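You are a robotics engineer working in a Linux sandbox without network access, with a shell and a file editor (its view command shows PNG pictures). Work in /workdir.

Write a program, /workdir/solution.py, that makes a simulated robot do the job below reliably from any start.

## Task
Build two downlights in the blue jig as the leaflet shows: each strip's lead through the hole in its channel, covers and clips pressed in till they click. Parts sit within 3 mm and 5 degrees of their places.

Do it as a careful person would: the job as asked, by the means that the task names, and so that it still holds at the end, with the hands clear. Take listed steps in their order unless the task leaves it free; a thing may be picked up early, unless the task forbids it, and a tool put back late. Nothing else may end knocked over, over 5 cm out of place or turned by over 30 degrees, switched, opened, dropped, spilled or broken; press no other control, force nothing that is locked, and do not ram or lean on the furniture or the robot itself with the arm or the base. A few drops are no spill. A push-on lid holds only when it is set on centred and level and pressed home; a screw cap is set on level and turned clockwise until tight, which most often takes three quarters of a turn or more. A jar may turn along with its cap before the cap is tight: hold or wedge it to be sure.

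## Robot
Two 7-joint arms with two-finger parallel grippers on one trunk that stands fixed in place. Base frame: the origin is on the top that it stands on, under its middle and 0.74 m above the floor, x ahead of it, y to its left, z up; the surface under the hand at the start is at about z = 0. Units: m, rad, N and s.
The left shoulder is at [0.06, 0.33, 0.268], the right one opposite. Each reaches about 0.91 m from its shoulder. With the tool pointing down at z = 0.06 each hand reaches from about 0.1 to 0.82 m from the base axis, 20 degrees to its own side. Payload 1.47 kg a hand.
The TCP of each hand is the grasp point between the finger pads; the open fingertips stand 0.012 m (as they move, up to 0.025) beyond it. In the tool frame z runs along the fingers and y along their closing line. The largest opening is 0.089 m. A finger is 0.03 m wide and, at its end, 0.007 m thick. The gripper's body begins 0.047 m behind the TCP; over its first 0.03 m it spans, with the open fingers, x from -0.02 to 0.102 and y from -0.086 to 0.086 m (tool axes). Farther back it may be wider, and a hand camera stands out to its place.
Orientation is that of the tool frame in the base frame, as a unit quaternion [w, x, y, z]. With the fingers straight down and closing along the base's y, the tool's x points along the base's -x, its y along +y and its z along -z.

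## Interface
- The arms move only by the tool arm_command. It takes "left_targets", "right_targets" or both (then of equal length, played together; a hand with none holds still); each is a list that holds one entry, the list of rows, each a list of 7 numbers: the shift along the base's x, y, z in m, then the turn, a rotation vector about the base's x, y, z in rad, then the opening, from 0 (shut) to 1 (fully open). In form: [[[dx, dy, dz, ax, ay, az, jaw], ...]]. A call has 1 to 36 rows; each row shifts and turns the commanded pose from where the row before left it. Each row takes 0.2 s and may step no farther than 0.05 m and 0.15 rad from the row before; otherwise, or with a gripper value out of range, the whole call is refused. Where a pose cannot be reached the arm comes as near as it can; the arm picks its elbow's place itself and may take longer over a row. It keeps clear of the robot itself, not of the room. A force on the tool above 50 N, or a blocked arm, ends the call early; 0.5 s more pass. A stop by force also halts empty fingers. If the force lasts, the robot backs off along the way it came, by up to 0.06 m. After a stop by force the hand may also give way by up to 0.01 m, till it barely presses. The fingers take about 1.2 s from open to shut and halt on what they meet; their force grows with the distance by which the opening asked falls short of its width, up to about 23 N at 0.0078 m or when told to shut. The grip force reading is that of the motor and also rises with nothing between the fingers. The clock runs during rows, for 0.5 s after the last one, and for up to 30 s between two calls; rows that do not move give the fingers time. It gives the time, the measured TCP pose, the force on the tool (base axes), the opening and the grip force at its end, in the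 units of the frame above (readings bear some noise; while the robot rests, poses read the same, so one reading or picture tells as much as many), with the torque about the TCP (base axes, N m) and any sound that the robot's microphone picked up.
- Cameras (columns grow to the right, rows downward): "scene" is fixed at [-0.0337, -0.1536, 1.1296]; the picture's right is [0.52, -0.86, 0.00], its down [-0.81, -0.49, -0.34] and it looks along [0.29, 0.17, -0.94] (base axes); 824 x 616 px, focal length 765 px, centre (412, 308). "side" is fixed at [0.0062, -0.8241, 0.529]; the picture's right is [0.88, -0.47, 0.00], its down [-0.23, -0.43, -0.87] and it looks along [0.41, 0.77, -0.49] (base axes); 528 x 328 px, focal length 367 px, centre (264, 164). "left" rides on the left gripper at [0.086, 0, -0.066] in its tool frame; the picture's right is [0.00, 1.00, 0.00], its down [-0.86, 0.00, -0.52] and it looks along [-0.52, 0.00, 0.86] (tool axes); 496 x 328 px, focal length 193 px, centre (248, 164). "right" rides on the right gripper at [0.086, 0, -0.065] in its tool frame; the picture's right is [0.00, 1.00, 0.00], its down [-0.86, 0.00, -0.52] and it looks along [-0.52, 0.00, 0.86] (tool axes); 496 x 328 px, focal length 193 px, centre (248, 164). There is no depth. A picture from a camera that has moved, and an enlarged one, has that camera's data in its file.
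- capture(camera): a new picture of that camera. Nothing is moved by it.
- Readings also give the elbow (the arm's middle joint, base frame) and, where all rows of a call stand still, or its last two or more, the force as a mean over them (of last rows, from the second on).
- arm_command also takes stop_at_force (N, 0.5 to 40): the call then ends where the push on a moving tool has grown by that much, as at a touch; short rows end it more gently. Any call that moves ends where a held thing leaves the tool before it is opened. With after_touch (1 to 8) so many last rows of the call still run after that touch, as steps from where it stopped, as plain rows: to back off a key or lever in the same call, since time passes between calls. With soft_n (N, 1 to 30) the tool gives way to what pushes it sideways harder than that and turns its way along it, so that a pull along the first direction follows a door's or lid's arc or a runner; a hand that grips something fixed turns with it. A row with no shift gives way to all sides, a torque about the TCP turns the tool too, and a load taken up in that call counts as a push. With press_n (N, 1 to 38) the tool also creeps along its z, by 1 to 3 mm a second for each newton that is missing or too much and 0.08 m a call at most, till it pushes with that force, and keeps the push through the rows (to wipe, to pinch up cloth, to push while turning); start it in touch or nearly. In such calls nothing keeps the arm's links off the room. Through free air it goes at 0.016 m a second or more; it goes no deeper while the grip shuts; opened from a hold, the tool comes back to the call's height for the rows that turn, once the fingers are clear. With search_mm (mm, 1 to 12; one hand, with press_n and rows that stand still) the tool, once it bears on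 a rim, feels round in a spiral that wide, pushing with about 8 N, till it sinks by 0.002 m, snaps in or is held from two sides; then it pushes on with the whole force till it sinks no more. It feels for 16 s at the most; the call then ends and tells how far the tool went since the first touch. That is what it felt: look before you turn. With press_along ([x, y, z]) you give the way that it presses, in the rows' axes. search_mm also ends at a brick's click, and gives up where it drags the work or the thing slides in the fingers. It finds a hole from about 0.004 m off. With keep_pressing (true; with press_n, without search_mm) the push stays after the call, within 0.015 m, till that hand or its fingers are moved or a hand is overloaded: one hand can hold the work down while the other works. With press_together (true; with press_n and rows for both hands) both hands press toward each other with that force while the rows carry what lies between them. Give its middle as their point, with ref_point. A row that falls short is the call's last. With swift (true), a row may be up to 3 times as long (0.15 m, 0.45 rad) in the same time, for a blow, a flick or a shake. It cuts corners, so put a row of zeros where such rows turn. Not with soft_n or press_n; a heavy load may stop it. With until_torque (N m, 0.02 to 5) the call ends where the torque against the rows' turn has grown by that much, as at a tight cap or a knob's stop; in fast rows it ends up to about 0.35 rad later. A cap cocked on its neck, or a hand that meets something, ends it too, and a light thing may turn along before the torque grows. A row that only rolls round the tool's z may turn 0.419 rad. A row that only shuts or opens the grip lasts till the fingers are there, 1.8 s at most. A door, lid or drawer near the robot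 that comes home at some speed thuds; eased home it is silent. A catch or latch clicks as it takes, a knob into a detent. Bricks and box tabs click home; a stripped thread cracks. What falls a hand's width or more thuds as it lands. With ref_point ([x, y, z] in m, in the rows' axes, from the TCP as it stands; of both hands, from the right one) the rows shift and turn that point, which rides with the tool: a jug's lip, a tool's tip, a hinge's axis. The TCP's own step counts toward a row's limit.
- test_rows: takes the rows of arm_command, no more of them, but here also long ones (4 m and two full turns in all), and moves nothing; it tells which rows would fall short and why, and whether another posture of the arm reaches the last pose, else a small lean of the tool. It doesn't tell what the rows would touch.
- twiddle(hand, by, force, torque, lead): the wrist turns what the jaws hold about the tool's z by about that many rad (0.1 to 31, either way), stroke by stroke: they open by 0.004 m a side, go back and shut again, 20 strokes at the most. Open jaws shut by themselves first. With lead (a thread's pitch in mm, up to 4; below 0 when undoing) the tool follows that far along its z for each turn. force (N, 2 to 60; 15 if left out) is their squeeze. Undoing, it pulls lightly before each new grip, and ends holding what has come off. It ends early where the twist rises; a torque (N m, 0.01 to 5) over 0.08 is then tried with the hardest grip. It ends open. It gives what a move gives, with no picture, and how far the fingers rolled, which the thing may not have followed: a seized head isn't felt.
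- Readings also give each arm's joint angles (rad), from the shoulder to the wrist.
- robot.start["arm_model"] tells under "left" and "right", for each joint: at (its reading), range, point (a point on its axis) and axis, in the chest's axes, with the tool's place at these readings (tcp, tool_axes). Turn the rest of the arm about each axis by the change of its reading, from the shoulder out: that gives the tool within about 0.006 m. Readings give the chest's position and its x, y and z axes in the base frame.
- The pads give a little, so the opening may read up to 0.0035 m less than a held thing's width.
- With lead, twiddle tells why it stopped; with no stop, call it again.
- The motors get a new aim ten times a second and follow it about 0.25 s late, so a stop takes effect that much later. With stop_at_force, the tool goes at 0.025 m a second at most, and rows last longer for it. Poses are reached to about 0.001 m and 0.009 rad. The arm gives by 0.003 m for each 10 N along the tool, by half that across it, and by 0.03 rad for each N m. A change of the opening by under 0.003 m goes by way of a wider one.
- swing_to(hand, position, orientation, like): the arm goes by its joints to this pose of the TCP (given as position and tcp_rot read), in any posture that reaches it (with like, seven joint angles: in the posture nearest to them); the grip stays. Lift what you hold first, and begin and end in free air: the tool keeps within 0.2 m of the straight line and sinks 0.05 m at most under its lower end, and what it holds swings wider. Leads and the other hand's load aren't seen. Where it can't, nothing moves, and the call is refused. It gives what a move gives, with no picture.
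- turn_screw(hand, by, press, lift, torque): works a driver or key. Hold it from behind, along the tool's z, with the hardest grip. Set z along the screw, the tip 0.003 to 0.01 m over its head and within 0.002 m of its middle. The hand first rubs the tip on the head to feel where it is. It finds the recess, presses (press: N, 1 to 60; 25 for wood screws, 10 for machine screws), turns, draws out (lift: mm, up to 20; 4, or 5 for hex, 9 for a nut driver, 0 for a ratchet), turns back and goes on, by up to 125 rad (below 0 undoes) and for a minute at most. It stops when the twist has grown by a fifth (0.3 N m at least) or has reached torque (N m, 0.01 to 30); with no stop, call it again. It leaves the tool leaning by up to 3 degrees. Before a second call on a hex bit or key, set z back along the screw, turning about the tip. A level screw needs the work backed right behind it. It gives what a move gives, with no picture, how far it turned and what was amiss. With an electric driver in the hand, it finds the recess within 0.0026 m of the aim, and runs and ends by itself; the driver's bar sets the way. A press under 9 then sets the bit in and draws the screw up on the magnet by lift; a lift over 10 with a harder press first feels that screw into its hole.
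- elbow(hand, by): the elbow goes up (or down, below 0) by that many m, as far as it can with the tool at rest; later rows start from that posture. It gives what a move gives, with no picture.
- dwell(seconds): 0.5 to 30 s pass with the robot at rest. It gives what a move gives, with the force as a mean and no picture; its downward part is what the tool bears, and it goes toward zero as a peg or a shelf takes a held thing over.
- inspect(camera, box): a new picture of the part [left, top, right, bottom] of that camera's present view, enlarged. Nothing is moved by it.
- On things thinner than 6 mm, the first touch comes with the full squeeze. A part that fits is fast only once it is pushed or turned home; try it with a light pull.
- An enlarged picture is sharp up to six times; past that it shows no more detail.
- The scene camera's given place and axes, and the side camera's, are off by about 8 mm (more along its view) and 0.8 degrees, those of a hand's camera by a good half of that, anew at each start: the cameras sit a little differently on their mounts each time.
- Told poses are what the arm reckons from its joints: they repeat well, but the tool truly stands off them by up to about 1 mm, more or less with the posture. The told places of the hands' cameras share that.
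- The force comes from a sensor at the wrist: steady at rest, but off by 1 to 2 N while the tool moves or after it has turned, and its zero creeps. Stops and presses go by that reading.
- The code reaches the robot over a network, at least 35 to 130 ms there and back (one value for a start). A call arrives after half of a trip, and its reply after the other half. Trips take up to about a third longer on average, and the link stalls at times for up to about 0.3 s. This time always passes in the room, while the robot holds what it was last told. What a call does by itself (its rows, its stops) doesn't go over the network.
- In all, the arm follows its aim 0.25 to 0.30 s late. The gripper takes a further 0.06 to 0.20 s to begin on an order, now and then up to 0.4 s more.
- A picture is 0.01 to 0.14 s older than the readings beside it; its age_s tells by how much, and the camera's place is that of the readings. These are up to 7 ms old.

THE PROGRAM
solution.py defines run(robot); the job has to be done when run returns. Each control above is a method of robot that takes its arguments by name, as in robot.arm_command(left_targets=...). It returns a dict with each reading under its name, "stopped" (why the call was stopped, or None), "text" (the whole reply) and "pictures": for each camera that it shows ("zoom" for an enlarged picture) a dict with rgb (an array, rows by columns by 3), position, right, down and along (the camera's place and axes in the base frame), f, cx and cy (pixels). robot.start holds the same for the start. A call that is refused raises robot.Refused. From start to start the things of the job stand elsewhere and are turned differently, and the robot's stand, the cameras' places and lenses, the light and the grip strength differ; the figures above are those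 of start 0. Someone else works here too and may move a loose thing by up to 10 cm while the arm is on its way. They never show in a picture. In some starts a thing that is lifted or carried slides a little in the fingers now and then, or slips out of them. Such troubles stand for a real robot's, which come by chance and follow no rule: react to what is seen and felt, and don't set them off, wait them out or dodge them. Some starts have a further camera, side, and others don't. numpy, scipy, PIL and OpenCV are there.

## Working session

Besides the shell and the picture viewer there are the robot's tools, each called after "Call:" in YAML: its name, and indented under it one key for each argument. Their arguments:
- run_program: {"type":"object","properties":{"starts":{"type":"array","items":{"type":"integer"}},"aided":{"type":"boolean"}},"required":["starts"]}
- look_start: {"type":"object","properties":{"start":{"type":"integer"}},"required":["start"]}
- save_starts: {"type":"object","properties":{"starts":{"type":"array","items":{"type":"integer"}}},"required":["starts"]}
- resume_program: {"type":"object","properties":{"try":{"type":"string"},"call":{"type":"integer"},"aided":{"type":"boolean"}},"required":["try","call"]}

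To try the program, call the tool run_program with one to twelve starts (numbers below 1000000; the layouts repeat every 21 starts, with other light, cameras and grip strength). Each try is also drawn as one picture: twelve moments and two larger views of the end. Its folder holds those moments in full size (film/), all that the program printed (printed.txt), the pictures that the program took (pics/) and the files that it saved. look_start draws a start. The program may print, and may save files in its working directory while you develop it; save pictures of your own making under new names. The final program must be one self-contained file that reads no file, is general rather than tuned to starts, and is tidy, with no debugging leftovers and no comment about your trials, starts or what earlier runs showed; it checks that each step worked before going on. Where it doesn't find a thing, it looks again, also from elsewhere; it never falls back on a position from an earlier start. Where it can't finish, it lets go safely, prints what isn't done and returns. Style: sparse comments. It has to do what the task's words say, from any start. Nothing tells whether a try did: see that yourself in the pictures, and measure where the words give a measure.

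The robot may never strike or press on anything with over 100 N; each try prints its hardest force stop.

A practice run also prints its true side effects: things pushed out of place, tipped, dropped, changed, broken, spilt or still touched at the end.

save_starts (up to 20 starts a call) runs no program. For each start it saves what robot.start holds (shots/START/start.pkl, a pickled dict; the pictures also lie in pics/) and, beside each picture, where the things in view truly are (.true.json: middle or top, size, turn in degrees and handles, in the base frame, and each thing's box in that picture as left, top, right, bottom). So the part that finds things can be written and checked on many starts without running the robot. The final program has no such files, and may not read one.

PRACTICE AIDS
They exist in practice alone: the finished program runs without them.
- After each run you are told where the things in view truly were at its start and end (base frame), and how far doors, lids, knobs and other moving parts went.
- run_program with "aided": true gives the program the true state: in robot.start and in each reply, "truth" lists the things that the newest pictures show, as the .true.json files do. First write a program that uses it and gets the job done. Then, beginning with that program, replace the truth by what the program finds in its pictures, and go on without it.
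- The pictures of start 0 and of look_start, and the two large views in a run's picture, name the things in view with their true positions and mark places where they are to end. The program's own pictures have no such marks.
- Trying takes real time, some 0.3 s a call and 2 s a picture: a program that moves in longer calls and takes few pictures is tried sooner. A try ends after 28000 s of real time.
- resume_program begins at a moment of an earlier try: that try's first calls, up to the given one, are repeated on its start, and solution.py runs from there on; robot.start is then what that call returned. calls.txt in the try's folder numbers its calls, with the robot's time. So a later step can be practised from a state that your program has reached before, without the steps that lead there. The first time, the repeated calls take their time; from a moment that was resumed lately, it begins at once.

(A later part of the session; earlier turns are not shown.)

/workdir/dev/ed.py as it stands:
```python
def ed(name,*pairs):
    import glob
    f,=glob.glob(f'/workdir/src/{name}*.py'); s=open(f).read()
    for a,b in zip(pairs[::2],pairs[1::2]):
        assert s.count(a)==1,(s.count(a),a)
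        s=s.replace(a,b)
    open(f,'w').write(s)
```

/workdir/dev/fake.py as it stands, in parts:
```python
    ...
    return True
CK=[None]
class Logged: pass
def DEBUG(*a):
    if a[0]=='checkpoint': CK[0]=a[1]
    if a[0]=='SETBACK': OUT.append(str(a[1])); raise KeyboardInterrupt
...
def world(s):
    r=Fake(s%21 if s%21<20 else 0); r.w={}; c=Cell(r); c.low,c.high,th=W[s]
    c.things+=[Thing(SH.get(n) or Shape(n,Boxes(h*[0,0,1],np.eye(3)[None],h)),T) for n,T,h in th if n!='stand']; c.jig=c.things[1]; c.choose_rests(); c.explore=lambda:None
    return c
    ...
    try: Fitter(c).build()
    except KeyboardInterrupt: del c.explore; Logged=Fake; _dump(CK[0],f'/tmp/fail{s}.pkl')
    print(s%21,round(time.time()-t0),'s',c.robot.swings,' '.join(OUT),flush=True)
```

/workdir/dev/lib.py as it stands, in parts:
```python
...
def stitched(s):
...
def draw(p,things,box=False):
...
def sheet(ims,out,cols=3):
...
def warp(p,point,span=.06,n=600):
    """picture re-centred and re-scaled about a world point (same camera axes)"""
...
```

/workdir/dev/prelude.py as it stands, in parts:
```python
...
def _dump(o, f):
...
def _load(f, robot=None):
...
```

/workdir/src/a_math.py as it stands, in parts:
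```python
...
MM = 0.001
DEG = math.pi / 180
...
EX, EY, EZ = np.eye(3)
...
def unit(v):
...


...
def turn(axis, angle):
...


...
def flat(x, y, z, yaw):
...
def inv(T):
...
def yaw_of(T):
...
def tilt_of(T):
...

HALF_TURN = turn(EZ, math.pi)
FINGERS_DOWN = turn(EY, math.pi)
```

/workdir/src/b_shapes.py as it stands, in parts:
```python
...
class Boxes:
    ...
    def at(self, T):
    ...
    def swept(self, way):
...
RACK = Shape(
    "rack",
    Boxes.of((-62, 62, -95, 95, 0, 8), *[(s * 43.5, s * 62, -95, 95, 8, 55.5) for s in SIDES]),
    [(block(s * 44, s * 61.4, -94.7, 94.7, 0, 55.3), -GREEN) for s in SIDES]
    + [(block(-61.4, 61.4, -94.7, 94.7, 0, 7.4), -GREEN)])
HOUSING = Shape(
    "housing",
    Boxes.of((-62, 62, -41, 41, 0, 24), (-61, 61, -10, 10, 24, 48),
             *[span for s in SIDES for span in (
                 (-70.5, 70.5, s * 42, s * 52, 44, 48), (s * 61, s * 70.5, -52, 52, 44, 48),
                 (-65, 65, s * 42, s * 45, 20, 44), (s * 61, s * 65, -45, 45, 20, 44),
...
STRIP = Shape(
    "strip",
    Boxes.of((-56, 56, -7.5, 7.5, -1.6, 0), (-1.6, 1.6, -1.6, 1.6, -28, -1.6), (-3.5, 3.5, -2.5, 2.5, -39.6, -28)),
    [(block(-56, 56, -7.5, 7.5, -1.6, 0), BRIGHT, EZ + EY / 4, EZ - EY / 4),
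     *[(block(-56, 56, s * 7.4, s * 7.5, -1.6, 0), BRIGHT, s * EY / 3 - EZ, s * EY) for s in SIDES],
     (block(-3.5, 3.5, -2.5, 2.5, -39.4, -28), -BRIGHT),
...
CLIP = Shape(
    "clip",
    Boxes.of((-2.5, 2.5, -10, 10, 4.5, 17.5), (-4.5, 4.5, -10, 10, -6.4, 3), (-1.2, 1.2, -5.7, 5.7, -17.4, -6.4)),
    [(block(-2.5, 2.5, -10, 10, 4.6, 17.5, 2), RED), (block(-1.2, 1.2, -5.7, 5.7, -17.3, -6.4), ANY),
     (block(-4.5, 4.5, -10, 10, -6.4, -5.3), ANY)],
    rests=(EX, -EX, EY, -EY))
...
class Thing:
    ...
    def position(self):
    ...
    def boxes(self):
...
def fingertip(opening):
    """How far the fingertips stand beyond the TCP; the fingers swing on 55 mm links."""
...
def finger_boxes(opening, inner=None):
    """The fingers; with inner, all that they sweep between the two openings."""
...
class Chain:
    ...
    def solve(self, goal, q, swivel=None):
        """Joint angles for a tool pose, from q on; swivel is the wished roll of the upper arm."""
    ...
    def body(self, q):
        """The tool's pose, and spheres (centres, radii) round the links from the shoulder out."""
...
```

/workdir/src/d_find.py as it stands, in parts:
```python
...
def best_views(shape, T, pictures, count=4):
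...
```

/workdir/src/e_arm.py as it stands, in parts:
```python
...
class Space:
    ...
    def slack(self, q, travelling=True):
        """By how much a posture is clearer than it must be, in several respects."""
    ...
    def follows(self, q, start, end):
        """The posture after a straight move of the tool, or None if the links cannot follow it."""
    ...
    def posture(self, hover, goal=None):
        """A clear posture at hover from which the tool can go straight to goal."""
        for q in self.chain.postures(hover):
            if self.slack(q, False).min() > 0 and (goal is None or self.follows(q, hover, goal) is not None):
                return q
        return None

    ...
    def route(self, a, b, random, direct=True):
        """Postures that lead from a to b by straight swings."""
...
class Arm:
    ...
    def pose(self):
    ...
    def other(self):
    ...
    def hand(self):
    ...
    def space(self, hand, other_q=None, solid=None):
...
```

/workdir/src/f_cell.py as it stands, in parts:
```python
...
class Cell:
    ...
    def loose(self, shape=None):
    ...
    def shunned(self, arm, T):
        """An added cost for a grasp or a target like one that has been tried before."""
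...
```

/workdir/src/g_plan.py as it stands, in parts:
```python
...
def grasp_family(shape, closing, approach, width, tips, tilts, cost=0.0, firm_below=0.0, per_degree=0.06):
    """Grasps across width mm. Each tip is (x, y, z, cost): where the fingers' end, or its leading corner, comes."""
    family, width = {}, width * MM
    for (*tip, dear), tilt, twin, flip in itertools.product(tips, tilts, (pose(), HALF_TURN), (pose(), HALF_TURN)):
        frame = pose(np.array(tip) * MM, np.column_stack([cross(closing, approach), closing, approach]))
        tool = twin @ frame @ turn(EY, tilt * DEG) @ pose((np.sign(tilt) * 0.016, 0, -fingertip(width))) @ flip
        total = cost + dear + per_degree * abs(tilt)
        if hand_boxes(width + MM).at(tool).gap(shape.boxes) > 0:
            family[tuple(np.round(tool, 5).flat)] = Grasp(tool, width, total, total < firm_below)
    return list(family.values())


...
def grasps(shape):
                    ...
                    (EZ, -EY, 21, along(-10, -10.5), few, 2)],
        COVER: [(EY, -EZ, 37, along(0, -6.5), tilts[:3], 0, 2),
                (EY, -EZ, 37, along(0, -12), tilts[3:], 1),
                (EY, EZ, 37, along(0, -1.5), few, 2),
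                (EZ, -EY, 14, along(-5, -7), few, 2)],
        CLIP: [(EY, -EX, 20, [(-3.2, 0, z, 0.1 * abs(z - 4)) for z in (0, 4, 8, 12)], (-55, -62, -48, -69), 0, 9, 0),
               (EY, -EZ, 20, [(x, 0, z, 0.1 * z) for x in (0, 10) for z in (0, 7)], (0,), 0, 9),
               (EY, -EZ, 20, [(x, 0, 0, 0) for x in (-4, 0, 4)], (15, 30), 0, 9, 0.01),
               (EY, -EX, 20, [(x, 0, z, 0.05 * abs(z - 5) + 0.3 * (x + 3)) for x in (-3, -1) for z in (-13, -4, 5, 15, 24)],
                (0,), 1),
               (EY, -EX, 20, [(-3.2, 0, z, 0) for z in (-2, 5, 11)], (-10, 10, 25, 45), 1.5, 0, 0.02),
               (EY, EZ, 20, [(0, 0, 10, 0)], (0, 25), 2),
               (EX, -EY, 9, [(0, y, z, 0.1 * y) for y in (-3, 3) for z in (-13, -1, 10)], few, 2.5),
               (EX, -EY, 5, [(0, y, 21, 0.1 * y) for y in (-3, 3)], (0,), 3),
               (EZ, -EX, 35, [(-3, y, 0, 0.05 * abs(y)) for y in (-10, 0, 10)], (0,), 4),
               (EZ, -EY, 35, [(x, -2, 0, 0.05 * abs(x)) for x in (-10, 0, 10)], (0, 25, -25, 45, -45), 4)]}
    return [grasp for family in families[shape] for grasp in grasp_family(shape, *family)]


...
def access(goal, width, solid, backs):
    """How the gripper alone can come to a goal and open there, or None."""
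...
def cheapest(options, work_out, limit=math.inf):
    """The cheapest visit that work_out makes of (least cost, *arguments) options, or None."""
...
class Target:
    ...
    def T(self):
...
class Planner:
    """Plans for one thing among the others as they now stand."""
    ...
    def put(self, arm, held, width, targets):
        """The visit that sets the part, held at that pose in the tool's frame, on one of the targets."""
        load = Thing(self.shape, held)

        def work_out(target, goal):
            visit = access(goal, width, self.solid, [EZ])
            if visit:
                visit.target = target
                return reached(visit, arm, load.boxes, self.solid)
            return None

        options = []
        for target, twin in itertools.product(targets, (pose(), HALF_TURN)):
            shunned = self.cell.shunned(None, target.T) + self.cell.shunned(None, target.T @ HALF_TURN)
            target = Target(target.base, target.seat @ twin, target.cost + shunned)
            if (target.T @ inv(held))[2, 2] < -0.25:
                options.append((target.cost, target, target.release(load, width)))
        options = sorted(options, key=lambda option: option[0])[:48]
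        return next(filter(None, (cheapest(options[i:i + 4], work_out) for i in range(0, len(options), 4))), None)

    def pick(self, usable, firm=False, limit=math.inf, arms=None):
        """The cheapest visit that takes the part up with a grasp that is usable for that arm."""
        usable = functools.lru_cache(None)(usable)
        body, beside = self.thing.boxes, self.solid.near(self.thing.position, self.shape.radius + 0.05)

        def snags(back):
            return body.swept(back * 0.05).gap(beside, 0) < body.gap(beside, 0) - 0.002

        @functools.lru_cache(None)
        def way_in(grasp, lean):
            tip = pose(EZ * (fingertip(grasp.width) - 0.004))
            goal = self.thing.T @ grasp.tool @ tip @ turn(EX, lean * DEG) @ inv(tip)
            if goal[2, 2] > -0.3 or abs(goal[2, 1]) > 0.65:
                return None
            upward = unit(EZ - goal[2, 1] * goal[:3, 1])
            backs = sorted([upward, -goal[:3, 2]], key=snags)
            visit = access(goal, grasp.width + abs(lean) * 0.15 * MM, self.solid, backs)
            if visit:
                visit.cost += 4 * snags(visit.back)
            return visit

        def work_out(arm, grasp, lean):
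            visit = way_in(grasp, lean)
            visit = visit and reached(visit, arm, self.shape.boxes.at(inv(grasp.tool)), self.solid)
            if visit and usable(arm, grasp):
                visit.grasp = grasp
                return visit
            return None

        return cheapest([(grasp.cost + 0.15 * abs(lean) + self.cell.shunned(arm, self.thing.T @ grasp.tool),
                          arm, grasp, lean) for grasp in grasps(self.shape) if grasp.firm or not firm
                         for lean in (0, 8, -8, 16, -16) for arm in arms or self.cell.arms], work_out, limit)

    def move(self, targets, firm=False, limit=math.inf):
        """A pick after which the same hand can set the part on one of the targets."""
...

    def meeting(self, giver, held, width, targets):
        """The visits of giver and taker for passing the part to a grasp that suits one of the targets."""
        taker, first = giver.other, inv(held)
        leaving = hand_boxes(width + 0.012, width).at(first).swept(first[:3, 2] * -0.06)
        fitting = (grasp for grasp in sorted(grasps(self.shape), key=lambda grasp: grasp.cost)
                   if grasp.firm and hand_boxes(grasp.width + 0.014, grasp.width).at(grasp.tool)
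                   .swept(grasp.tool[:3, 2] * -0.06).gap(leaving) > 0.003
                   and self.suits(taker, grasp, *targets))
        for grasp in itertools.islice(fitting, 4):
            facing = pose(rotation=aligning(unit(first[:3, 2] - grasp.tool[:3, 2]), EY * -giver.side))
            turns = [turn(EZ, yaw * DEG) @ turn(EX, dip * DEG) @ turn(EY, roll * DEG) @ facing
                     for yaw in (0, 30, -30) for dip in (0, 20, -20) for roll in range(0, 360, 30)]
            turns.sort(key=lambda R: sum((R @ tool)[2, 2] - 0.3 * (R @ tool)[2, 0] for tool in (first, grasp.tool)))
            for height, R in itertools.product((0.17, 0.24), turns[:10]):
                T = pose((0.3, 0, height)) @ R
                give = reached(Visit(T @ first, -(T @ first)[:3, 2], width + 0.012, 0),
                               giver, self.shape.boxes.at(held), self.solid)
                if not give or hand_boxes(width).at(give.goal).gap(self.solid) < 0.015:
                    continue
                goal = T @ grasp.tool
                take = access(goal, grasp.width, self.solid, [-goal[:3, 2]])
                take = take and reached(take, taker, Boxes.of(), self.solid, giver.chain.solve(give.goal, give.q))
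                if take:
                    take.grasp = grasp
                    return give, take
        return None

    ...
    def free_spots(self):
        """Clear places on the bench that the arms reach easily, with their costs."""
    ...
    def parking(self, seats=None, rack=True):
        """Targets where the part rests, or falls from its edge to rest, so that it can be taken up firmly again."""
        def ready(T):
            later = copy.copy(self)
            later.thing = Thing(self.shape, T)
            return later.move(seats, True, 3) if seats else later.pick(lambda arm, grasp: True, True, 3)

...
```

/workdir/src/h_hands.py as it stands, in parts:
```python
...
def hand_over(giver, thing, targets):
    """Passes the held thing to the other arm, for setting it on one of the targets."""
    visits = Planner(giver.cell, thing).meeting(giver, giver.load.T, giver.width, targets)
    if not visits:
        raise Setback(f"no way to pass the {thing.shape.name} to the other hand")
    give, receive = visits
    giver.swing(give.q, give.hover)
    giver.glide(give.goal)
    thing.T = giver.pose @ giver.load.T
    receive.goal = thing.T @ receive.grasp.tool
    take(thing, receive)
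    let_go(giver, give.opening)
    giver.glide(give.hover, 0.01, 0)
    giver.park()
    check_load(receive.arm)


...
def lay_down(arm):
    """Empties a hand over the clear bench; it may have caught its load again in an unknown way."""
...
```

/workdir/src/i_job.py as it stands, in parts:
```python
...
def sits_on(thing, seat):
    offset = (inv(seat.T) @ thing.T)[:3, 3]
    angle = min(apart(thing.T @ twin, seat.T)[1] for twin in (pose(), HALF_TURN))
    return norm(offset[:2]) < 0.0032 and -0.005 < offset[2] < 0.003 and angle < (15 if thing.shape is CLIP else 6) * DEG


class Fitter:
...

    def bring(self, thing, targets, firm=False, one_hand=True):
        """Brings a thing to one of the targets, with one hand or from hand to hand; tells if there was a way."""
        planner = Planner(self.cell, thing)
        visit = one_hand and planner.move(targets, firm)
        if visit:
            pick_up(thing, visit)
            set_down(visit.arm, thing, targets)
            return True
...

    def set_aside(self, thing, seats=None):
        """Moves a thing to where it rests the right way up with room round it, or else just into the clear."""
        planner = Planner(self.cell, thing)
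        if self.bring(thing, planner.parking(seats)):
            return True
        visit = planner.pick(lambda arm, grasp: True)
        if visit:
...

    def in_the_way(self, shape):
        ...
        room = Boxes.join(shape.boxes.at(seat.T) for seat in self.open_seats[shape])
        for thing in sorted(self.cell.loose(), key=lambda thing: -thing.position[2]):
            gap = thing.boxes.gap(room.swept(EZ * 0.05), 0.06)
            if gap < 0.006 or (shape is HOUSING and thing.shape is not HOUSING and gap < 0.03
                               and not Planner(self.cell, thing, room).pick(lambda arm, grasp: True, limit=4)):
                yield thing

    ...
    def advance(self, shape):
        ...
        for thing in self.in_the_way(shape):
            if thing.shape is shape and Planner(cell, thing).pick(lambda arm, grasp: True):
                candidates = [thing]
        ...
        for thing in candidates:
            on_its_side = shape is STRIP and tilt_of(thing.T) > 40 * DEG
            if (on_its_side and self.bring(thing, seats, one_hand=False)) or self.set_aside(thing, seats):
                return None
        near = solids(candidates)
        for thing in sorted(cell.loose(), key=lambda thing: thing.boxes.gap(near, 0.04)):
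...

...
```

View /workdir/v/s.png

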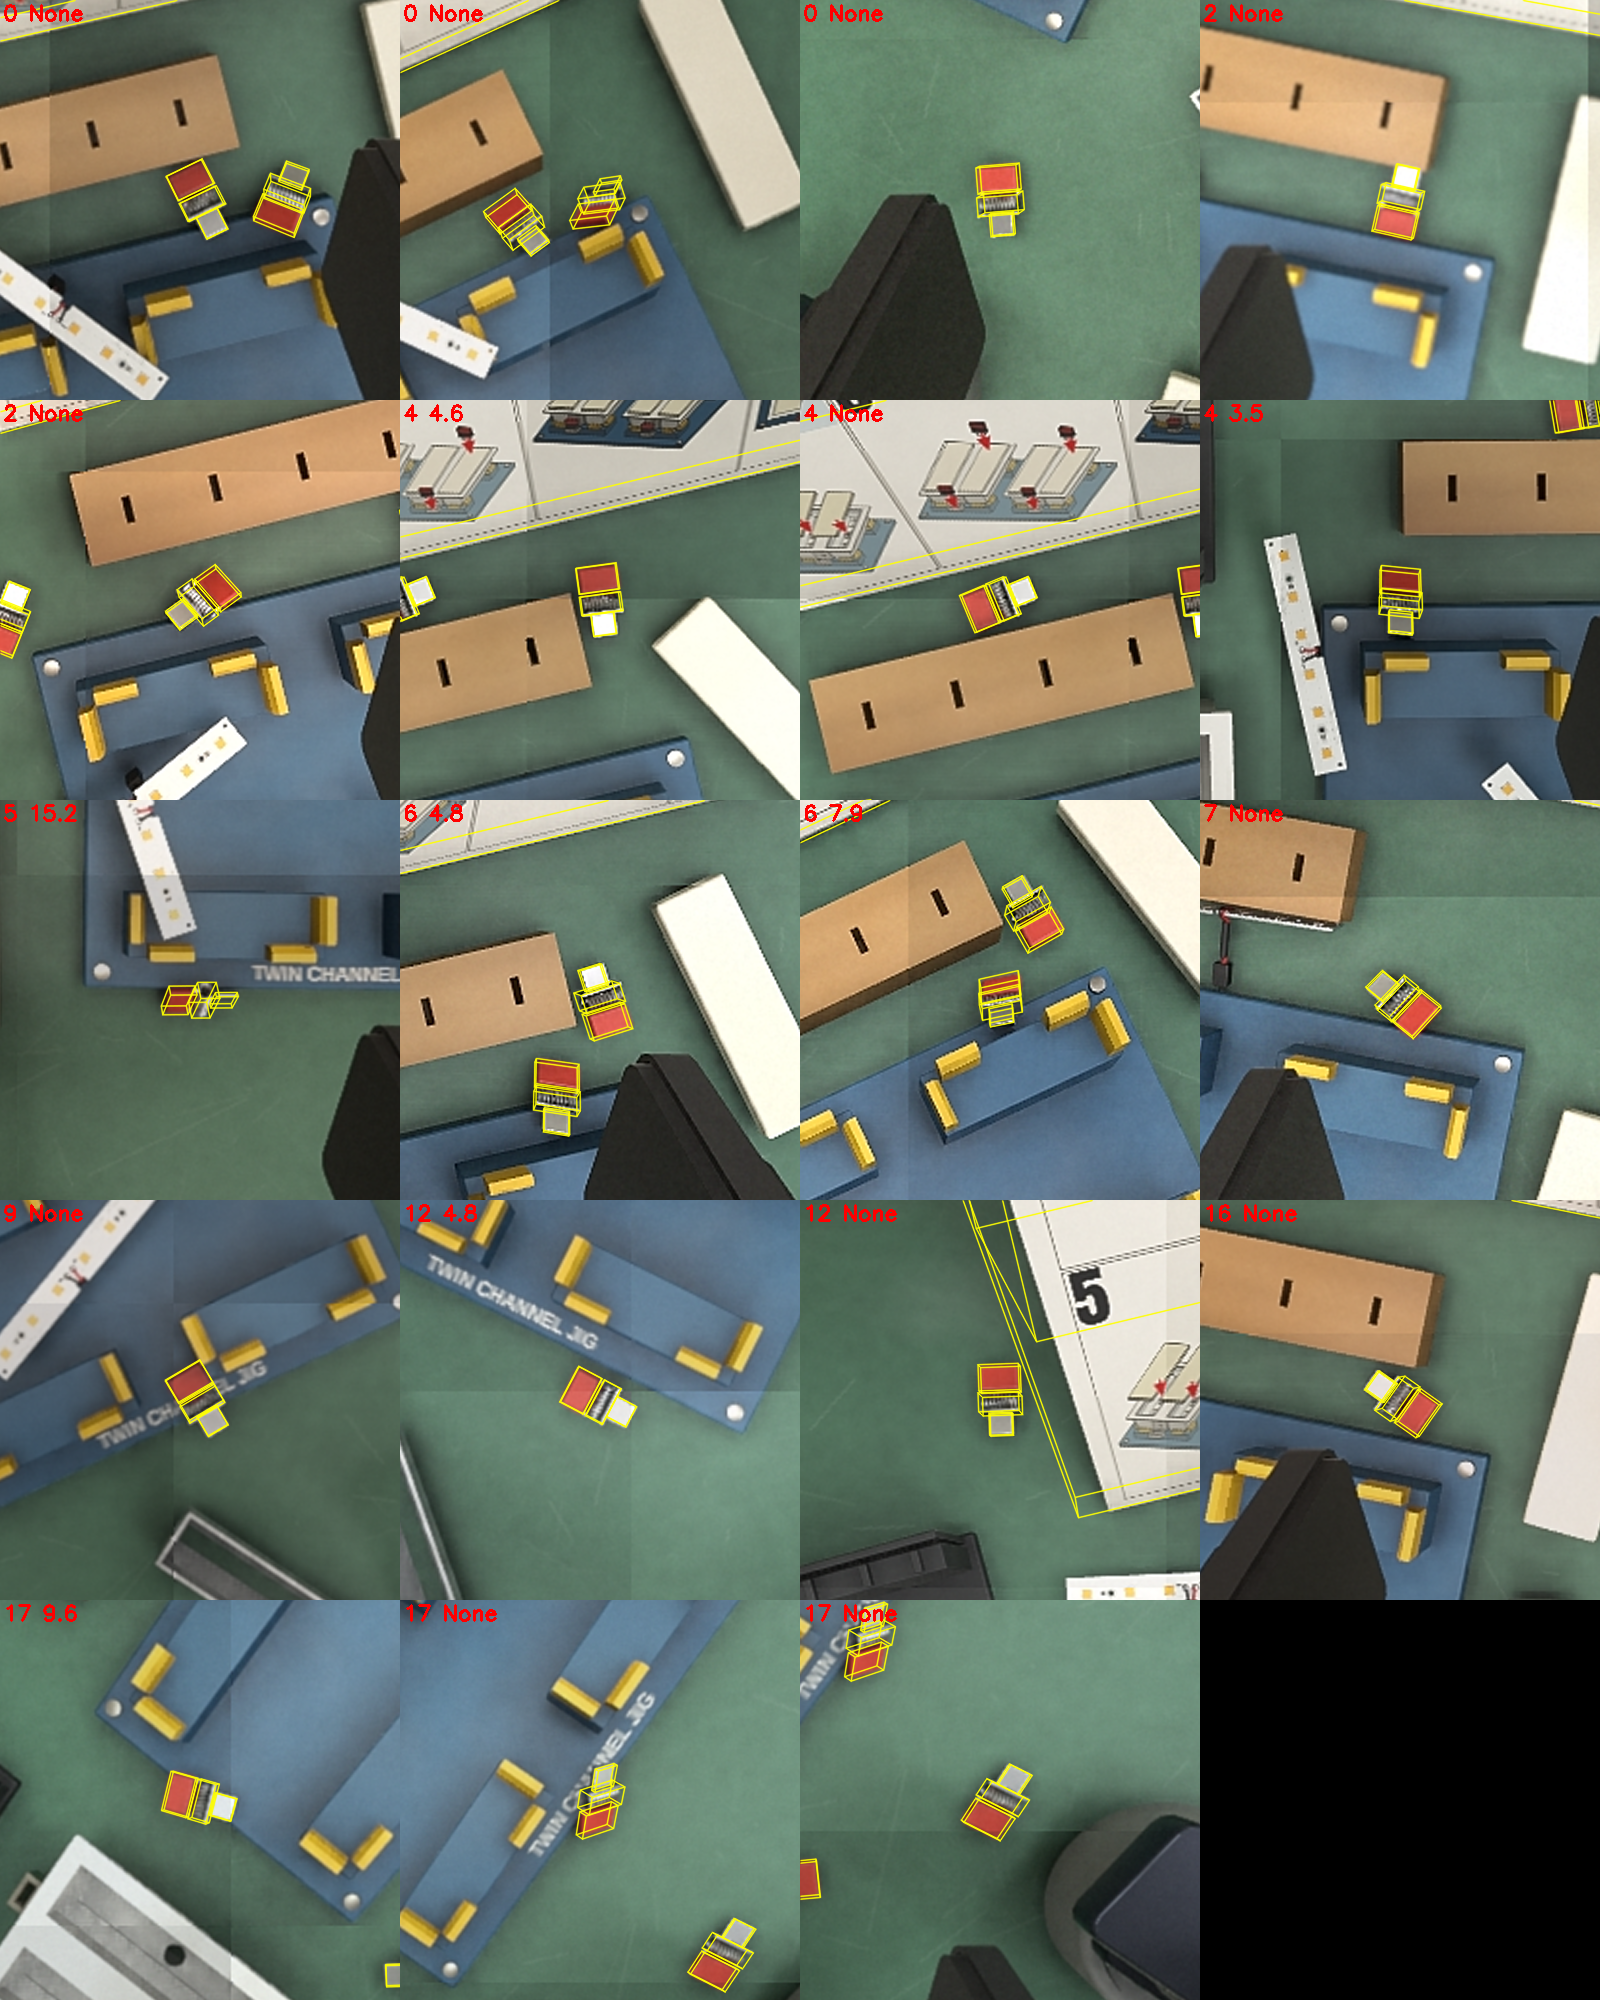

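```bash
cd /workdir && python3 - <<'E'
exec(open('/workdir/dev/ed.py').read())
ed('g_',"""               (EY, -EX, 20, [(x, 0, z, 0.05 * abs(z - 5) + 0.3 * (x + 3)) for x in (-3, -1) for z in (-13, -4, 5, 15, 24)],
                (0,), 1),
               (EY, -EX, 20, [(-3.2, 0, z, 0) for z in (-2, 5, 11)], (-10, 10, 25, 45), 1.5, 0, 0.02),
""","""               (EY, -EX, 20, [(x, 0, z, 0.05 * abs(z - 3) + 0.3 * (x + 3)) for x in (-3, -1) for z in range(-15, 25, 3)],
                (0,), 1),
               (EY, -EX, 20, [(-3.2, 0, z, 0) for z in (-6, -1, 5, 11)], (-35, -22, -10, 10, 22, 35, 50), 1.5, 0, 0.02),
""",
"""               (EZ, -EX, 35, [(-3, y, 0, 0.05 * abs(y)) for y in (-10, 0, 10)], (0,), 4),
""","""               (EZ, -EX, 35, [(-3, y, 0, 0.05 * abs(y)) for y in range(-12, 13, 3)], (0,), 3),
               (EZ, -EX, 35, [(-3.2, y, 0, 0) for y in (-4, 0, 4)], tilts[1:7], 3.5, 0, 0.03),
""",
"""    for (*tip, dear), tilt, twin, flip in itertools.product(tips, tilts, (pose(), HALF_TURN), (pose(), HALF_TURN)):""",
"""    for (*tip, dear), tilt, twin, flip in itertools.product(tips, tilts, TWINS, TWINS):""",
"itertools.product(targets, (pose(), HALF_TURN))","itertools.product(targets, TWINS)",
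"""        def way_in(grasp, lean):
            tip = pose(EZ * (fingertip(grasp.width) - 0.004))
            goal = self.thing.T @ grasp.tool @ tip @ turn(EX, lean * DEG) @ inv(tip)
            if goal[2, 2] > -0.3 or abs(goal[2, 1]) > 0.65:
                return None
            upward = unit(EZ - goal[2, 1] * goal[:3, 1])
            backs = sorted([upward, -goal[:3, 2]], key=snags)
            visit = access(goal, grasp.width + abs(lean) * 0.15 * MM, self.solid, backs)
            if visit:
                visit.cost += 4 * snags(visit.back)
            return visit

        def work_out(arm, grasp, lean):
            visit = way_in(grasp, lean)
""","""        def way_in(grasp, lean, twist):
            tip = pose(EZ * (fingertip(grasp.width) - 0.004))
            goal = self.thing.T @ grasp.tool @ tip @ turn(EX, lean * DEG) @ inv(tip)
            width = grasp.width + abs(lean) * 0.15 * MM
            if twist:
                goal = pose(self.thing.position) @ turn(EZ, twist * DEG) @ pose(-self.thing.position) @ goal
                across = (corners - goal[:3, 3]) @ goal[:3, 1]
                goal, width = goal @ pose(EY * (across.min() + across.max()) / 2), round(np.ptp(across), 3)
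            if goal[2, 2] > -0.3 or abs(goal[2, 1]) > 0.65 or finger_boxes(width).at(goal).gap(beside, MM) < 0.6 * MM:
                return None
            upward = unit(EZ - goal[2, 1] * goal[:3, 1])
            visit = access(goal, width, self.solid, sorted([upward, -goal[:3, 2]], key=snags))
            if visit:
                visit.cost += 4 * snags(visit.back)
            return visit

        def work_out(arm, grasp, skew):
            visit = way_in(grasp, *skew)
""",
"""        return cheapest([(grasp.cost + 0.15 * abs(lean) + self.cell.shunned(arm, self.thing.T @ grasp.tool),
                          arm, grasp, lean) for grasp in grasps(self.shape) if grasp.firm or not firm
                         for lean in (0, 8, -8, 16, -16) for arm in arms or self.cell.arms], work_out, limit)
""","""        twists = (0, 8, -8, 16, -16, 24, -24, 32, -32) if self.shape is CLIP and not firm else (0,)
        options = []
        for grasp, arm in itertools.product(grasps(self.shape), self.cell.arms):
            goal = self.thing.T @ grasp.tool
            if (grasp.firm or not firm) and goal[2, 2] < -0.1:
                cost = grasp.cost + self.cell.shunned(arm, goal)
                options += [(cost + 0.15 * abs(lean) + 3 * grasp.width * abs(twist), arm, grasp, (lean, twist))
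                            for lean in (0, 8, -8, 16, -16) for twist in twists]
        return cheapest(options, work_out, limit)
""",
"def pick(self, usable, firm=False, limit=math.inf, arms=None):","def pick(self, usable=lambda arm, grasp: True, firm=False, limit=math.inf):",
'''"""The cheapest visit that takes the part up with a grasp that is usable for that arm."""''',
'''"""The cheapest visit that takes the part up with a usable grasp. Where room is short, the fingers come
        leaning or twisted, and set the part straight as they shut."""''',
"""self.shape.radius + 0.05)

        def snags""","""self.shape.radius + 0.05)
        corners = body.corners()

        def snags""",
"later.pick(lambda arm, grasp: True, True, 3)","later.pick(firm=True, limit=3)")
ed('a_',"HALF_TURN = turn(EZ, math.pi)\n","HALF_TURN = turn(EZ, math.pi)\nTWINS = pose(), HALF_TURN\n")
ed('i_',"for twin in (pose(), HALF_TURN))","for twin in TWINS)",
"    visit = planner.pick(lambda arm, grasp: True)","    visit = planner.pick()",
"Planner(cell, thing).pick(lambda arm, grasp: True):","Planner(cell, thing).pick():",
"""        for thing in sorted(self.cell.loose(), key=lambda thing: -thing.position[2]):
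            gap = thing.boxes.gap(room.swept(EZ * 0.05), 0.06)
            if gap < 0.006 or (shape is HOUSING and thing.shape is not HOUSING and gap < 0.03
                               and not Planner(self.cell, thing, room).pick(lambda arm, grasp: True, limit=4)):
""","""        for thing in sorted(self.cell.loose(), key=lambda thing: -thing.position[2]):
            gap = thing.boxes.gap(room.swept(EZ * 0.05), 0.07)
            if gap < 0.006 or (shape is HOUSING and thing.shape is not HOUSING and gap < 0.06
                               and not Planner(self.cell, thing, room.swept(EZ * 0.02)).pick(limit=3)):
""")
E
(timeout 570 python3 dev/fake.py 21 23 25 26 27 28 > /tmp/f1.txt 2>&1 &  timeout 570 python3 dev/fake.py 30 32 33 36 37 38 > /tmp/f2.txt 2>&1; wait); cat /tmp/f1.txt /tmp/f2.txt | sed -E 's/ (re|co)[LR][0-9.]+ / /g; s/ (re|co)[LR][0-9.]+ / /g' | cut -c1-420 | tail -40
```

```text
0 86 s 81 stR0.0>aside stL4.0w2 stR0.7>aside clR1.2>aside clL2.0w20>aside hoL0.1 hoL0.5 stR0.0 stL0.0 stL0.2 stL3.1w15>aside stL0.0 reR2.1 coR2.9 clR0.4 clR0.7 clL1.1w20>aside clL0.6 clL4.7w20 LOOK LOOK no clip can be taken
2 131 s 72 stL0.0>aside clR7.1w35>aside clR1.7w20>aside hoL0.0 hoR0.1 stL0.0 stL0.0 stL0.1 stL0.1 reL0.8 coR2.4 clL0.4 clR0.5 clL2.5w20>aside clL0.5 clR1.1w20 LOOK LOOK no clip can be taken
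4 50 s 62 stR0.0>aside clL1.9w20>aside hoL0.0 hoL0.1 stL0.0 stL0.0 stL0.1 stL0.8 reR2.1 coR2.5 clL0.7 clL2.9w20>aside clR0.5 clR5.2w35>aside clL0.5 clL1.2w20>aside clL0.6
5 52 s 76 stL0.1>aside clL7.4w35>aside hoL0.1 hoL0.6 stL0.0 stL0.0 stL0.0 stL4.0w7 stR0.9 reL2.4 coL0.1 clL0.4 clR1.1w20>aside clR0.3 clL2.0w20>aside clL0.3 clL1.3w20>aside clL0.4
6 75 s 68 stR0.0>aside clL2.5w20>aside hoL0.1 hoL0.3 stL0.0 stL0.0 stR0.0 stL2.6 reR1.7 coR0.1 clL0.5 clR1.2w20>aside clR0.4 clL2.7w20>aside clR0.4 clR3.2w9 LOOK LOOK no clip can be taken
7 6 s 22 coR0.1>aside clL2.3>aside stL4.1w7 LOOK LOOK hoL0.1 hoL0.1 stL0.0 stL0.0 stL0.1 LOOK no strip can be taken
9 86 s 70 stL0.0>aside clR1.8w20>aside hoL0.1 hoL0.5 stL0.0 stL0.1 stL1.2 stL4.0w7 stR0.9 reR1.6 coR1.5 clR0.3 clL1.1 clL1.1w20>aside clL0.9 clL2.0w20 LOOK LOOK no clip can be taken
11 19 s 46 stL0.2>aside stL3.5w2 stR0.6>aside hoL0.2 hoL0.9 stL0.0 stL0.0 stL0.9 stL1.1 reR1.3 coR0.0 clL1.7 the left arm found no way
   ROW FAIL [-0.5389 -0.9709  0.0826  2.9142  0.0737  1.1977 -1.4363]
12 4 s 9 stR0.1>aside stR0.1>aside clR3.2w35>aside hoL0.4 the fingers did not get to the housing
15 46 s 74 stR0.1>aside stL5.8w2 stR0.4>aside clR2.1>aside hoL0.0 hoL0.2 stR0.0 stL0.1 stL0.1 stR1.1 reR1.8 coR0.2 clR0.3 clL1.3 clR1.1w20>aside clR0.3 clL1.9w20>aside clL0.4
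16 127 s 71 clR5.8w35>aside clR1.0>aside hoL0.0 hoL0.6 stL0.1 stL0.8 stL1.2 stL2.5w2 stR0.9 reR2.7 coR0.1 clL0.3 clL0.4 clR1.1w20>aside clL0.5 clR1.1w20 LOOK LOOK no clip can be taken
17 81 s 66 clR4.3w20>aside clR1.5w20>aside hoR0.1 hoL1.7 stL0.0 stL0.0 stL0.1 stR2.6w2 stL0.6 reR1.9 coR0.2 clR0.7 clR1.1w20>aside clR0.4 clR3.7>aside clR0.4 clR1.9w20 LOOK LOOK no clip can be taken
```

```bash
cd /workdir && python3 - <<'E'
s=open('/workdir/dev/fake.py').read()
s=s.replace("CK[0]=a[1]","_dump(a[1],f'/tmp/fail{s}.pkl')").replace("class Logged: pass","Logged=Fake")
s=s.replace("del c.explore; Logged=Fake; _dump(CK[0],f'/tmp/fail{s}.pkl')","pass").replace("c.explore=lambda:None","Cell.explore=lambda c:None")
s=s.replace("CK=[None]","def lay_down(arm): OUT.append('LAYDOWN'); raise KeyboardInterrupt")
open('/workdir/dev/fake.py','w').write(s)
E
cat > /tmp/r2.py <<'E'
exec(open('/workdir/dev/fake.py').read().split("if __name__")[0])
for s in map(int,sys.argv[1:]):
    f=_load(f'/tmp/fail{s}.pkl'); c=f.cell
    th=Thing(CLIP,flat(.4,-.3,.0045,0)@turn(EY,90*DEG)); P=Planner(c,th); seats=f.open_seats[CLIP]
    print('==',s%21,[x.T[:3,3] for x in seats], [(sp[:2].round(2),round(k,1)) for sp,k in P.free_spots()])
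    for a in c.arms: print('  ',a.name,sorted({(round(math.degrees(math.acos(-g.tool[2,2]))),int(np.sign(g.tool[2,0]))) for g in grasps(CLIP) if g.firm and P.suits(a,g,*seats)}))
    for sp,k in list(P.free_spots())[:3]:
        r=[]
        for yaw in range(0,360,45):
            P.thing=Thing(CLIP,flat(*sp[:2],.0045,yaw*DEG)@turn(EY,90*DEG)); v=P.move(seats,True,6); r.append(v and round(v.cost,1))
        print('    ',sp,r)
E
python3 /tmp/r2.py 23 37 38 | cut -c1-250
```

```text
== 2 [array([ 0.2469, -0.0442,  0.0564])] [(array([ 0.4, -0.3]), 0.0), (array([ 0.48, -0.36]), 0.2), (array([ 0.4, -0.2]), 0.2), (array([ 0.38, -0.4 ]), 0.2), (array([ 0.46, -0.46]), 0.3), (array([ 0.32, -0.48]), 0.4)]
   left [(0, 0), (15, -1), (15, 1), (21, 1), (28, 1), (30, 1), (35, 1)]
   right [(0, 0), (15, -1), (15, 1), (21, 1), (28, 1), (30, 1), (35, 1)]
     [ 0.4  -0.3   0.01] [None, None, None, None, None, None, None, None]
     [ 0.48 -0.36  0.01] [None, None, None, None, None, None, None, None]
     [ 0.4  -0.2   0.01] [None, None, None, None, None, None, None, None]
== 16 [array([0.248 , 0.0036, 0.0564])] [(array([ 0.4 , -0.29]), 0.0), (array([ 0.4 , -0.39]), 0.2), (array([ 0.5 , -0.31]), 0.2), (array([ 0.46, -0.21]), 0.2), (array([ 0.34, -0.21]), 0.2), (array([ 0.5 , -0.41]), 0.3)]
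   left [(0, 0), (15, -1), (15, 1), (21, 1), (28, 1), (30, 1), (35, 1)]
   right [(0, 0), (15, -1), (15, 1), (21, 1), (28, 1), (30, 1), (35, 1)]
     [ 0.4   -0.292  0.01 ] [None, None, None, None, None, None, None, None]
     [ 0.4   -0.392  0.01 ] [None, None, None, None, None, None, None, None]
     [ 0.5   -0.312  0.01 ] [None, None, None, None, None, None, None, None]
== 17 [array([0.1981, 0.0359, 0.0564])] [(array([ 0.4 , -0.31]), 0.0), (array([ 0.4 , -0.41]), 0.2), (array([ 0.32, -0.47]), 0.4), (array([ 0.46, -0.49]), 0.4), (array([ 0.34, -0.23]), 0.9), (array([ 0.12, -0.03]), 1.3)]
   left [(0, 0), (15, -1), (15, 1), (21, 1), (28, 1), (30, 1)]
   right [(0, 0), (15, -1), (15, 1), (21, 1), (28, 1), (30, 1)]
     [ 0.4   -0.308  0.01 ] [None, None, None, None, None, None, None, None]
     [ 0.4   -0.408  0.01 ] [None, None, None, None, None, None, None, None]
     [ 0.32  -0.468  0.01 ] [None, None, None, None, None, None, None, None]
```

```bash
cd /workdir && python3 - <<'E'
exec(open('/workdir/dev/ed.py').read())
ed('i_',"""    def set_aside(self, thing, seats=None):""","""    def set_aside(self, thing, spots=()):""",
"planner.parking(seats)):","spots or planner.parking()):",
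"""            on_its_side = shape is STRIP and tilt_of(thing.T) > 40 * DEG
            if (on_its_side and self.bring(thing, seats, one_hand=False)) or self.set_aside(thing, seats):
""","""            on_its_side = shape is STRIP and tilt_of(thing.T) > 40 * DEG
            spots = [] if on_its_side else Planner(cell, thing).parking(seats)
            if (not spots and self.bring(thing, seats, one_hand=False)) or self.set_aside(thing, spots):
""",
"def bring(self, thing, targets, firm=False, one_hand=True):","def bring(self, thing, targets, one_hand=True):",
"planner.move(targets, firm)","planner.move(targets)")
s=open('/workdir/dev/fake.py').read()
s=s.replace("def lay_down(arm): OUT.append('LAYDOWN'); raise KeyboardInterrupt","""_lay=lay_down
def lay_down(arm):
    OUT.append('LAYDOWN'); load=arm.load; g=arm.grip
    def grip(o): arm.cell.things.append(Thing(load.shape,arm.pose@load.T)); g(o)
    arm.grip=grip; _lay(arm); del arm.grip; arm.cell.to_check=[]
    if OUT.count('LAYDOWN')>2: raise KeyboardInterrupt""")
open('/workdir/dev/fake.py','w').write(s)
E
cat > /tmp/r2.py <<'E'
exec(open('/workdir/dev/fake.py').read().split("if __name__")[0])
s=28; c=world(s); ims=[]; P=stitched(s)[0]
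for th in c.loose(STRIP):
    print(th.position, th.T[:3,2], th.T[:3,0], th.belief)
    if tilt_of(th.T)>.5:
        for p in best_views(STRIP,th.T,P)[:3]: ims.append(draw(warp(p,th.position,.24,500),[th],True))
for t in c.things:
    if t.shape is RACK: print(t.position,yaw_of(t.T)/DEG)
sheet(ims,'/workdir/v/s.png',3)
E
python3 /tmp/r2.py | cut -c1-250
```

```text
[0.4938 0.3413 0.0538] [-0.0007  0.0075  1.    ] [0.9999 0.0168 0.0006] 1.0
[0.5012 0.4832 0.0401] [-0.0095  0.0272  0.9996] [0.9523 0.3053 0.0007] 1.0
[0.4731 0.2209 0.0396] [ 0. -0.  1.] [0.1262 0.992  0.    ] 1.0
[0.4563 0.0504 0.008 ] [0.9894 0.0421 0.1386] [-0.0425  0.9991  0.    ] 1.0
[ 0.493   0.3677 -0.    ] 0.9384776571378278
```

View /workdir/v/s.png

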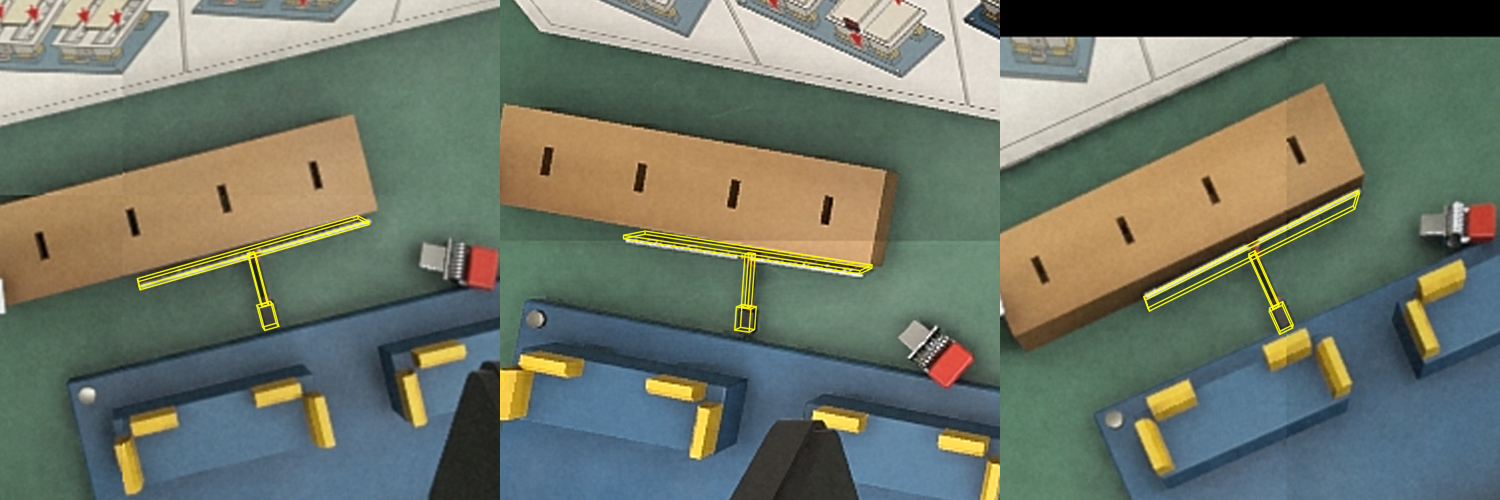

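```bash
cd /workdir && cat > fk.sh <<'E'
#!/bin/bash
# fk.sh "starts for cpu 1" "starts for cpu 2"
cd /workdir
(timeout 575 python3 dev/fake.py $1 > /tmp/f1.txt 2>&1 &  timeout 575 python3 dev/fake.py $2 > /tmp/f2.txt 2>&1; wait); cat /tmp/f1.txt /tmp/f2.txt | sed -E ':a; s/ (re|co)[LR][0-9.]+ / /g; ta' | cut -c1-420 | tail -40
E
chmod +x fk.sh; ./fk.sh "21 23 27 28" "30 37 38"
```

```text
0 67 s 85 stR0.0>aside stL4.0w2 stR0.7>aside clR1.2>aside clL2.0w20>aside hoL0.1 hoL0.5 stR0.0 stL0.0 stL0.2 stL3.1w15>aside stL0.0 clR0.4 clR0.7 clL1.1w20>aside clL0.6 clL6.9w35 clR0.8
2 49 s 75 stL0.0>aside clR7.1w35>aside clR1.7w20>aside hoL0.0 hoR0.1 stL0.0 stL0.0 stL0.1 stL0.1 clL0.4 clR0.5 clL2.5w20>aside clL0.5 clR1.7w20 clL0.7
6 54 s 71 stR0.0>aside clL2.5w20>aside hoL0.1 hoL0.3 stL0.0 stL0.0 stR0.0 stL2.6 clL0.5 clR1.2w20>aside clR0.4 clL2.7w20>aside clR0.4 clR3.2w9 clL0.5
7 54 s 68 coR0.1>aside clL2.3>aside stL4.1w7 LAYDOWN hoL0.1 hoL0.1 stL0.0 stL0.0 stL0.1 stL2.3w2 stR1.9 clR0.4 clL1.1w20>aside clR0.4 clL1.7w20>aside clL0.5 clL1.6w20 no way to pass the clip to the other hand
9 52 s 74 stL0.0>aside clR1.8w20>aside hoL0.1 hoL0.5 stL0.0 stL0.1 stL1.2 stL4.0w7 stR0.9 clR0.3 clL1.1 clL1.1w20>aside clL0.9 clL2.0w20 clR0.3
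16 56 s 74 clR5.8w35>aside clR1.0>aside hoL0.0 hoL0.6 stL0.1 stL0.8 stL1.2 stL2.5w2 stR0.9 clL0.3 clL0.4 clR1.1w20>aside clL0.5 clR1.7w20 clL0.9
17 66 s 74 clR4.3w20>aside clR1.5w20>aside hoR0.1 hoL1.7 stL0.0 stL0.0 stL0.1 stR2.6w2 stL0.6 clR0.7 clR1.1w20>aside clR0.4 clR3.7>aside clR0.4 clL2.8w20 clR0.8
```

```bash
cd /workdir && cat > /tmp/r2.py <<'E'
exec(open('/workdir/dev/fake.py').read().split("if __name__")[0])
f=_load('/tmp/fail32.pkl'); c=f.cell
for th in c.loose(CLIP):
    v=Planner(c,th).move(f.open_seats[CLIP],True,3)
    if not v: continue
    arm=v.arm; print(th.position,th.T[:3,2],arm.name,v.cost,v.q,v.back,v.hover[:3,3],v.goal[:3,3])
    sp=arm.space(arm.hand(),arm.other.rest)
    print(sp.slack(arm.q),sp.slack(v.q),arm.q)
    for s in np.linspace(0,1,11): print(round(s,1), sp.slack(arm.q+s*(v.q-arm.q)))
    for i in range(3): t0=time.time(); print(sp.route(arm.q,v.q,c.random),time.time()-t0)
f=_load('/tmp/fail33.pkl'); c=f.cell
for th in c.loose(HOUSING):
    v=Planner(c,th).move(f.open_seats[HOUSING],True,3)
    print(th.position,v.cost,v.q,v.arm.chain.solve(v.goal,v.q),v.arm.chain.low,v.arm.chain.high)
E
python3 /tmp/r2.py | cut -c1-250
```

```text
[ 0.2504  0.4222 -0.    ] 0.4336893917974476 [-0.5389 -0.9709  0.0826  2.9143  0.0737  1.1977  1.7052] [-0.9114 -0.7334  0.683   3.0991  0.6544  0.7678  1.352 ] [-2.9043 -1.9246 -2.9043  0.0076 -2.9043 -1.5381 -2.8543] [2.9043 1.9595 2.9043 3.0991 2.
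[0.2019 0.1669 0.0011] 0.720385465238186 [ 0.4658 -1.0219  0.36    2.9025  0.3278  1.234   2.8543] [ 0.4101 -0.7246  0.6626  3.0991  0.6433  0.7467  2.7439] [-2.9043 -1.9246 -2.9043  0.0076 -2.9043 -1.5381 -2.8543] [2.9043 1.9595 2.9043 3.0991 2.9043
```

```bash
cd /workdir && python3 - <<'E'
exec(open('/workdir/dev/ed.py').read())
ed('e_',"""            if self.slack(q, False).min() > 0 and (goal is None or self.follows(q, hover, goal) is not None):
                return q
""","""            for start, end in [(hover, hover)] + ([] if goal is None else [(hover, goal), (goal, hover)]):
                q = None if q is None else self.follows(q, start, end)
            if q is not None:
                return q
""")
ed('g_',"def meeting(self, giver, held, width, targets):","def meeting(self, giver, held, width, targets, spacing=0.0045):",
".gap(leaving) > 0.003",".gap(leaving) > spacing")
ed('h_',"giver.load.T, giver.width, targets)","giver.load.T, giver.width, targets, 0.002)")
E
./fk.sh "28 33" "32 36"
```

```text
7 62 s 74 coR0.1>aside clL2.3>aside stL4.1w7 LAYDOWN hoL0.1 hoL0.1 stL0.0 stL0.0 stL0.1 stL2.2w2 stR0.9 clR0.4 clL1.1w20>aside clR0.4 clL1.9w20>aside clL0.6 clR1.9w20 clL1.5
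12 45 s 68 stR0.1>aside stR0.1>aside clR3.2w35>aside hoL0.6 hoL0.7 stL0.0 stR0.0 stR0.1 stL0.1 clR0.3 clR1.0w20>aside clR0.3 clL1.2w20>aside clR0.3 clL7.4w35 clR1.1
11 21 s 46 stL0.2>aside stL3.5w2 stR0.6>aside hoL0.2 hoL0.9 stL0.0 stL0.0 stL0.9 stL1.1 clL1.7 the left arm found no way
15 59 s 74 stR0.1>aside stL5.8w2 stR0.4>aside clR2.2>aside hoL0.0 hoL0.2 stR0.0 stL0.1 stL0.1 stR1.1 clR0.3 clL1.3 clR1.1w20>aside clL0.4 clL2.0w20>aside clL0.4
```

```bash
cd /workdir && cat > /tmp/r2.py <<'E'
exec(open('/workdir/dev/fake.py').read().split("if __name__")[0])
f=_load('/tmp/fail32.pkl'); c=f.cell
for th in c.loose(CLIP):
    P=Planner(c,th); v=P.move(f.open_seats[CLIP],True,3)
    if not v: continue
    arm=v.arm; print(th.position,th.T[:3,2],arm.name,v.cost,v.q,v.back,v.hover[:3,3],v.goal[:3,3])
    w=P.suits(arm,v.grasp,*f.open_seats[CLIP]); print(w.q,w.cost)
    sp=arm.space(arm.hand(),arm.other.rest)
    for a,b in ((arm.q,v.q),(v.q,w.q)):
      for s in np.linspace(0,1,7): print(round(s,1), sp.slack(a+s*(b-a)))
      for i in range(2): t0=time.time(); r=sp.route(a,b,c.random); print(r and len(r),time.time()-t0)
E
python3 /tmp/r2.py | cut -c1-250
```

```text
[ 0.3005 -0.1082  0.0045] [-0.9856 -0.1689 -0.    ] left 1.7143201539097483 [ 1.4455  0.4372  0.0036  2.1172 -1.1673  1.0985  2.4712] [-0.  0.  1.] [ 0.2854 -0.1108  0.0788] [ 0.2854 -0.1108  0.0288]
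[ 0.3603  0.4013 -0.0023  1.7581  0.2033  1.5626  0.2955] 0.1629377159348902
0.0 [0.0909 0.1029 0.1276 0.1936 0.3265 0.6679 0.018  0.2619]
0.2 [0.1507 0.1627 0.1181 0.1954 0.329  0.648  0.018  0.2167]
0.3 [0.2034 0.23   0.1194 0.1972 0.3355 0.5868 0.018  0.1717]
0.5 [0.2102 0.2222 0.1313 0.1989 0.3431 0.4902 0.018  0.1273]
0.7 [0.1683 0.1803 0.1311 0.2006 0.2701 0.3478 0.018  0.0821]
0.8 [0.0994 0.1114 0.1209 0.2024 0.0809 0.1852 0.014  0.0331]
1.0 [ 0.0594  0.0714  0.0977  0.2041  0.0046  0.0545 -0.004  -0.0227]
None 1.0675039291381836
None 1.2363321781158447
0.0 [ 0.0594  0.0714  0.0977  0.2041  0.0046  0.0545 -0.004  -0.0227]
0.2 [ 0.0716  0.0836  0.1169  0.2116 -0.006   0.1192 -0.0438 -0.0243]
0.3 [ 0.0666  0.0786  0.1289  0.2188  0.0722  0.1855 -0.0401 -0.0248]
0.5 [ 0.0743  0.0863  0.1316  0.2258  0.1771  0.2435 -0.0336 -0.0197]
0.7 [ 0.0998  0.1118  0.1212  0.2326  0.2756  0.299  -0.0291 -0.0087]
0.8 [ 0.1237  0.1357  0.1135  0.239   0.3324  0.3574 -0.0118  0.0092]
1.0 [0.1014 0.1134 0.1152 0.2452 0.3298 0.3945 0.018  0.0444]
None 1.1055729389190674
None 0.9882733821868896
```

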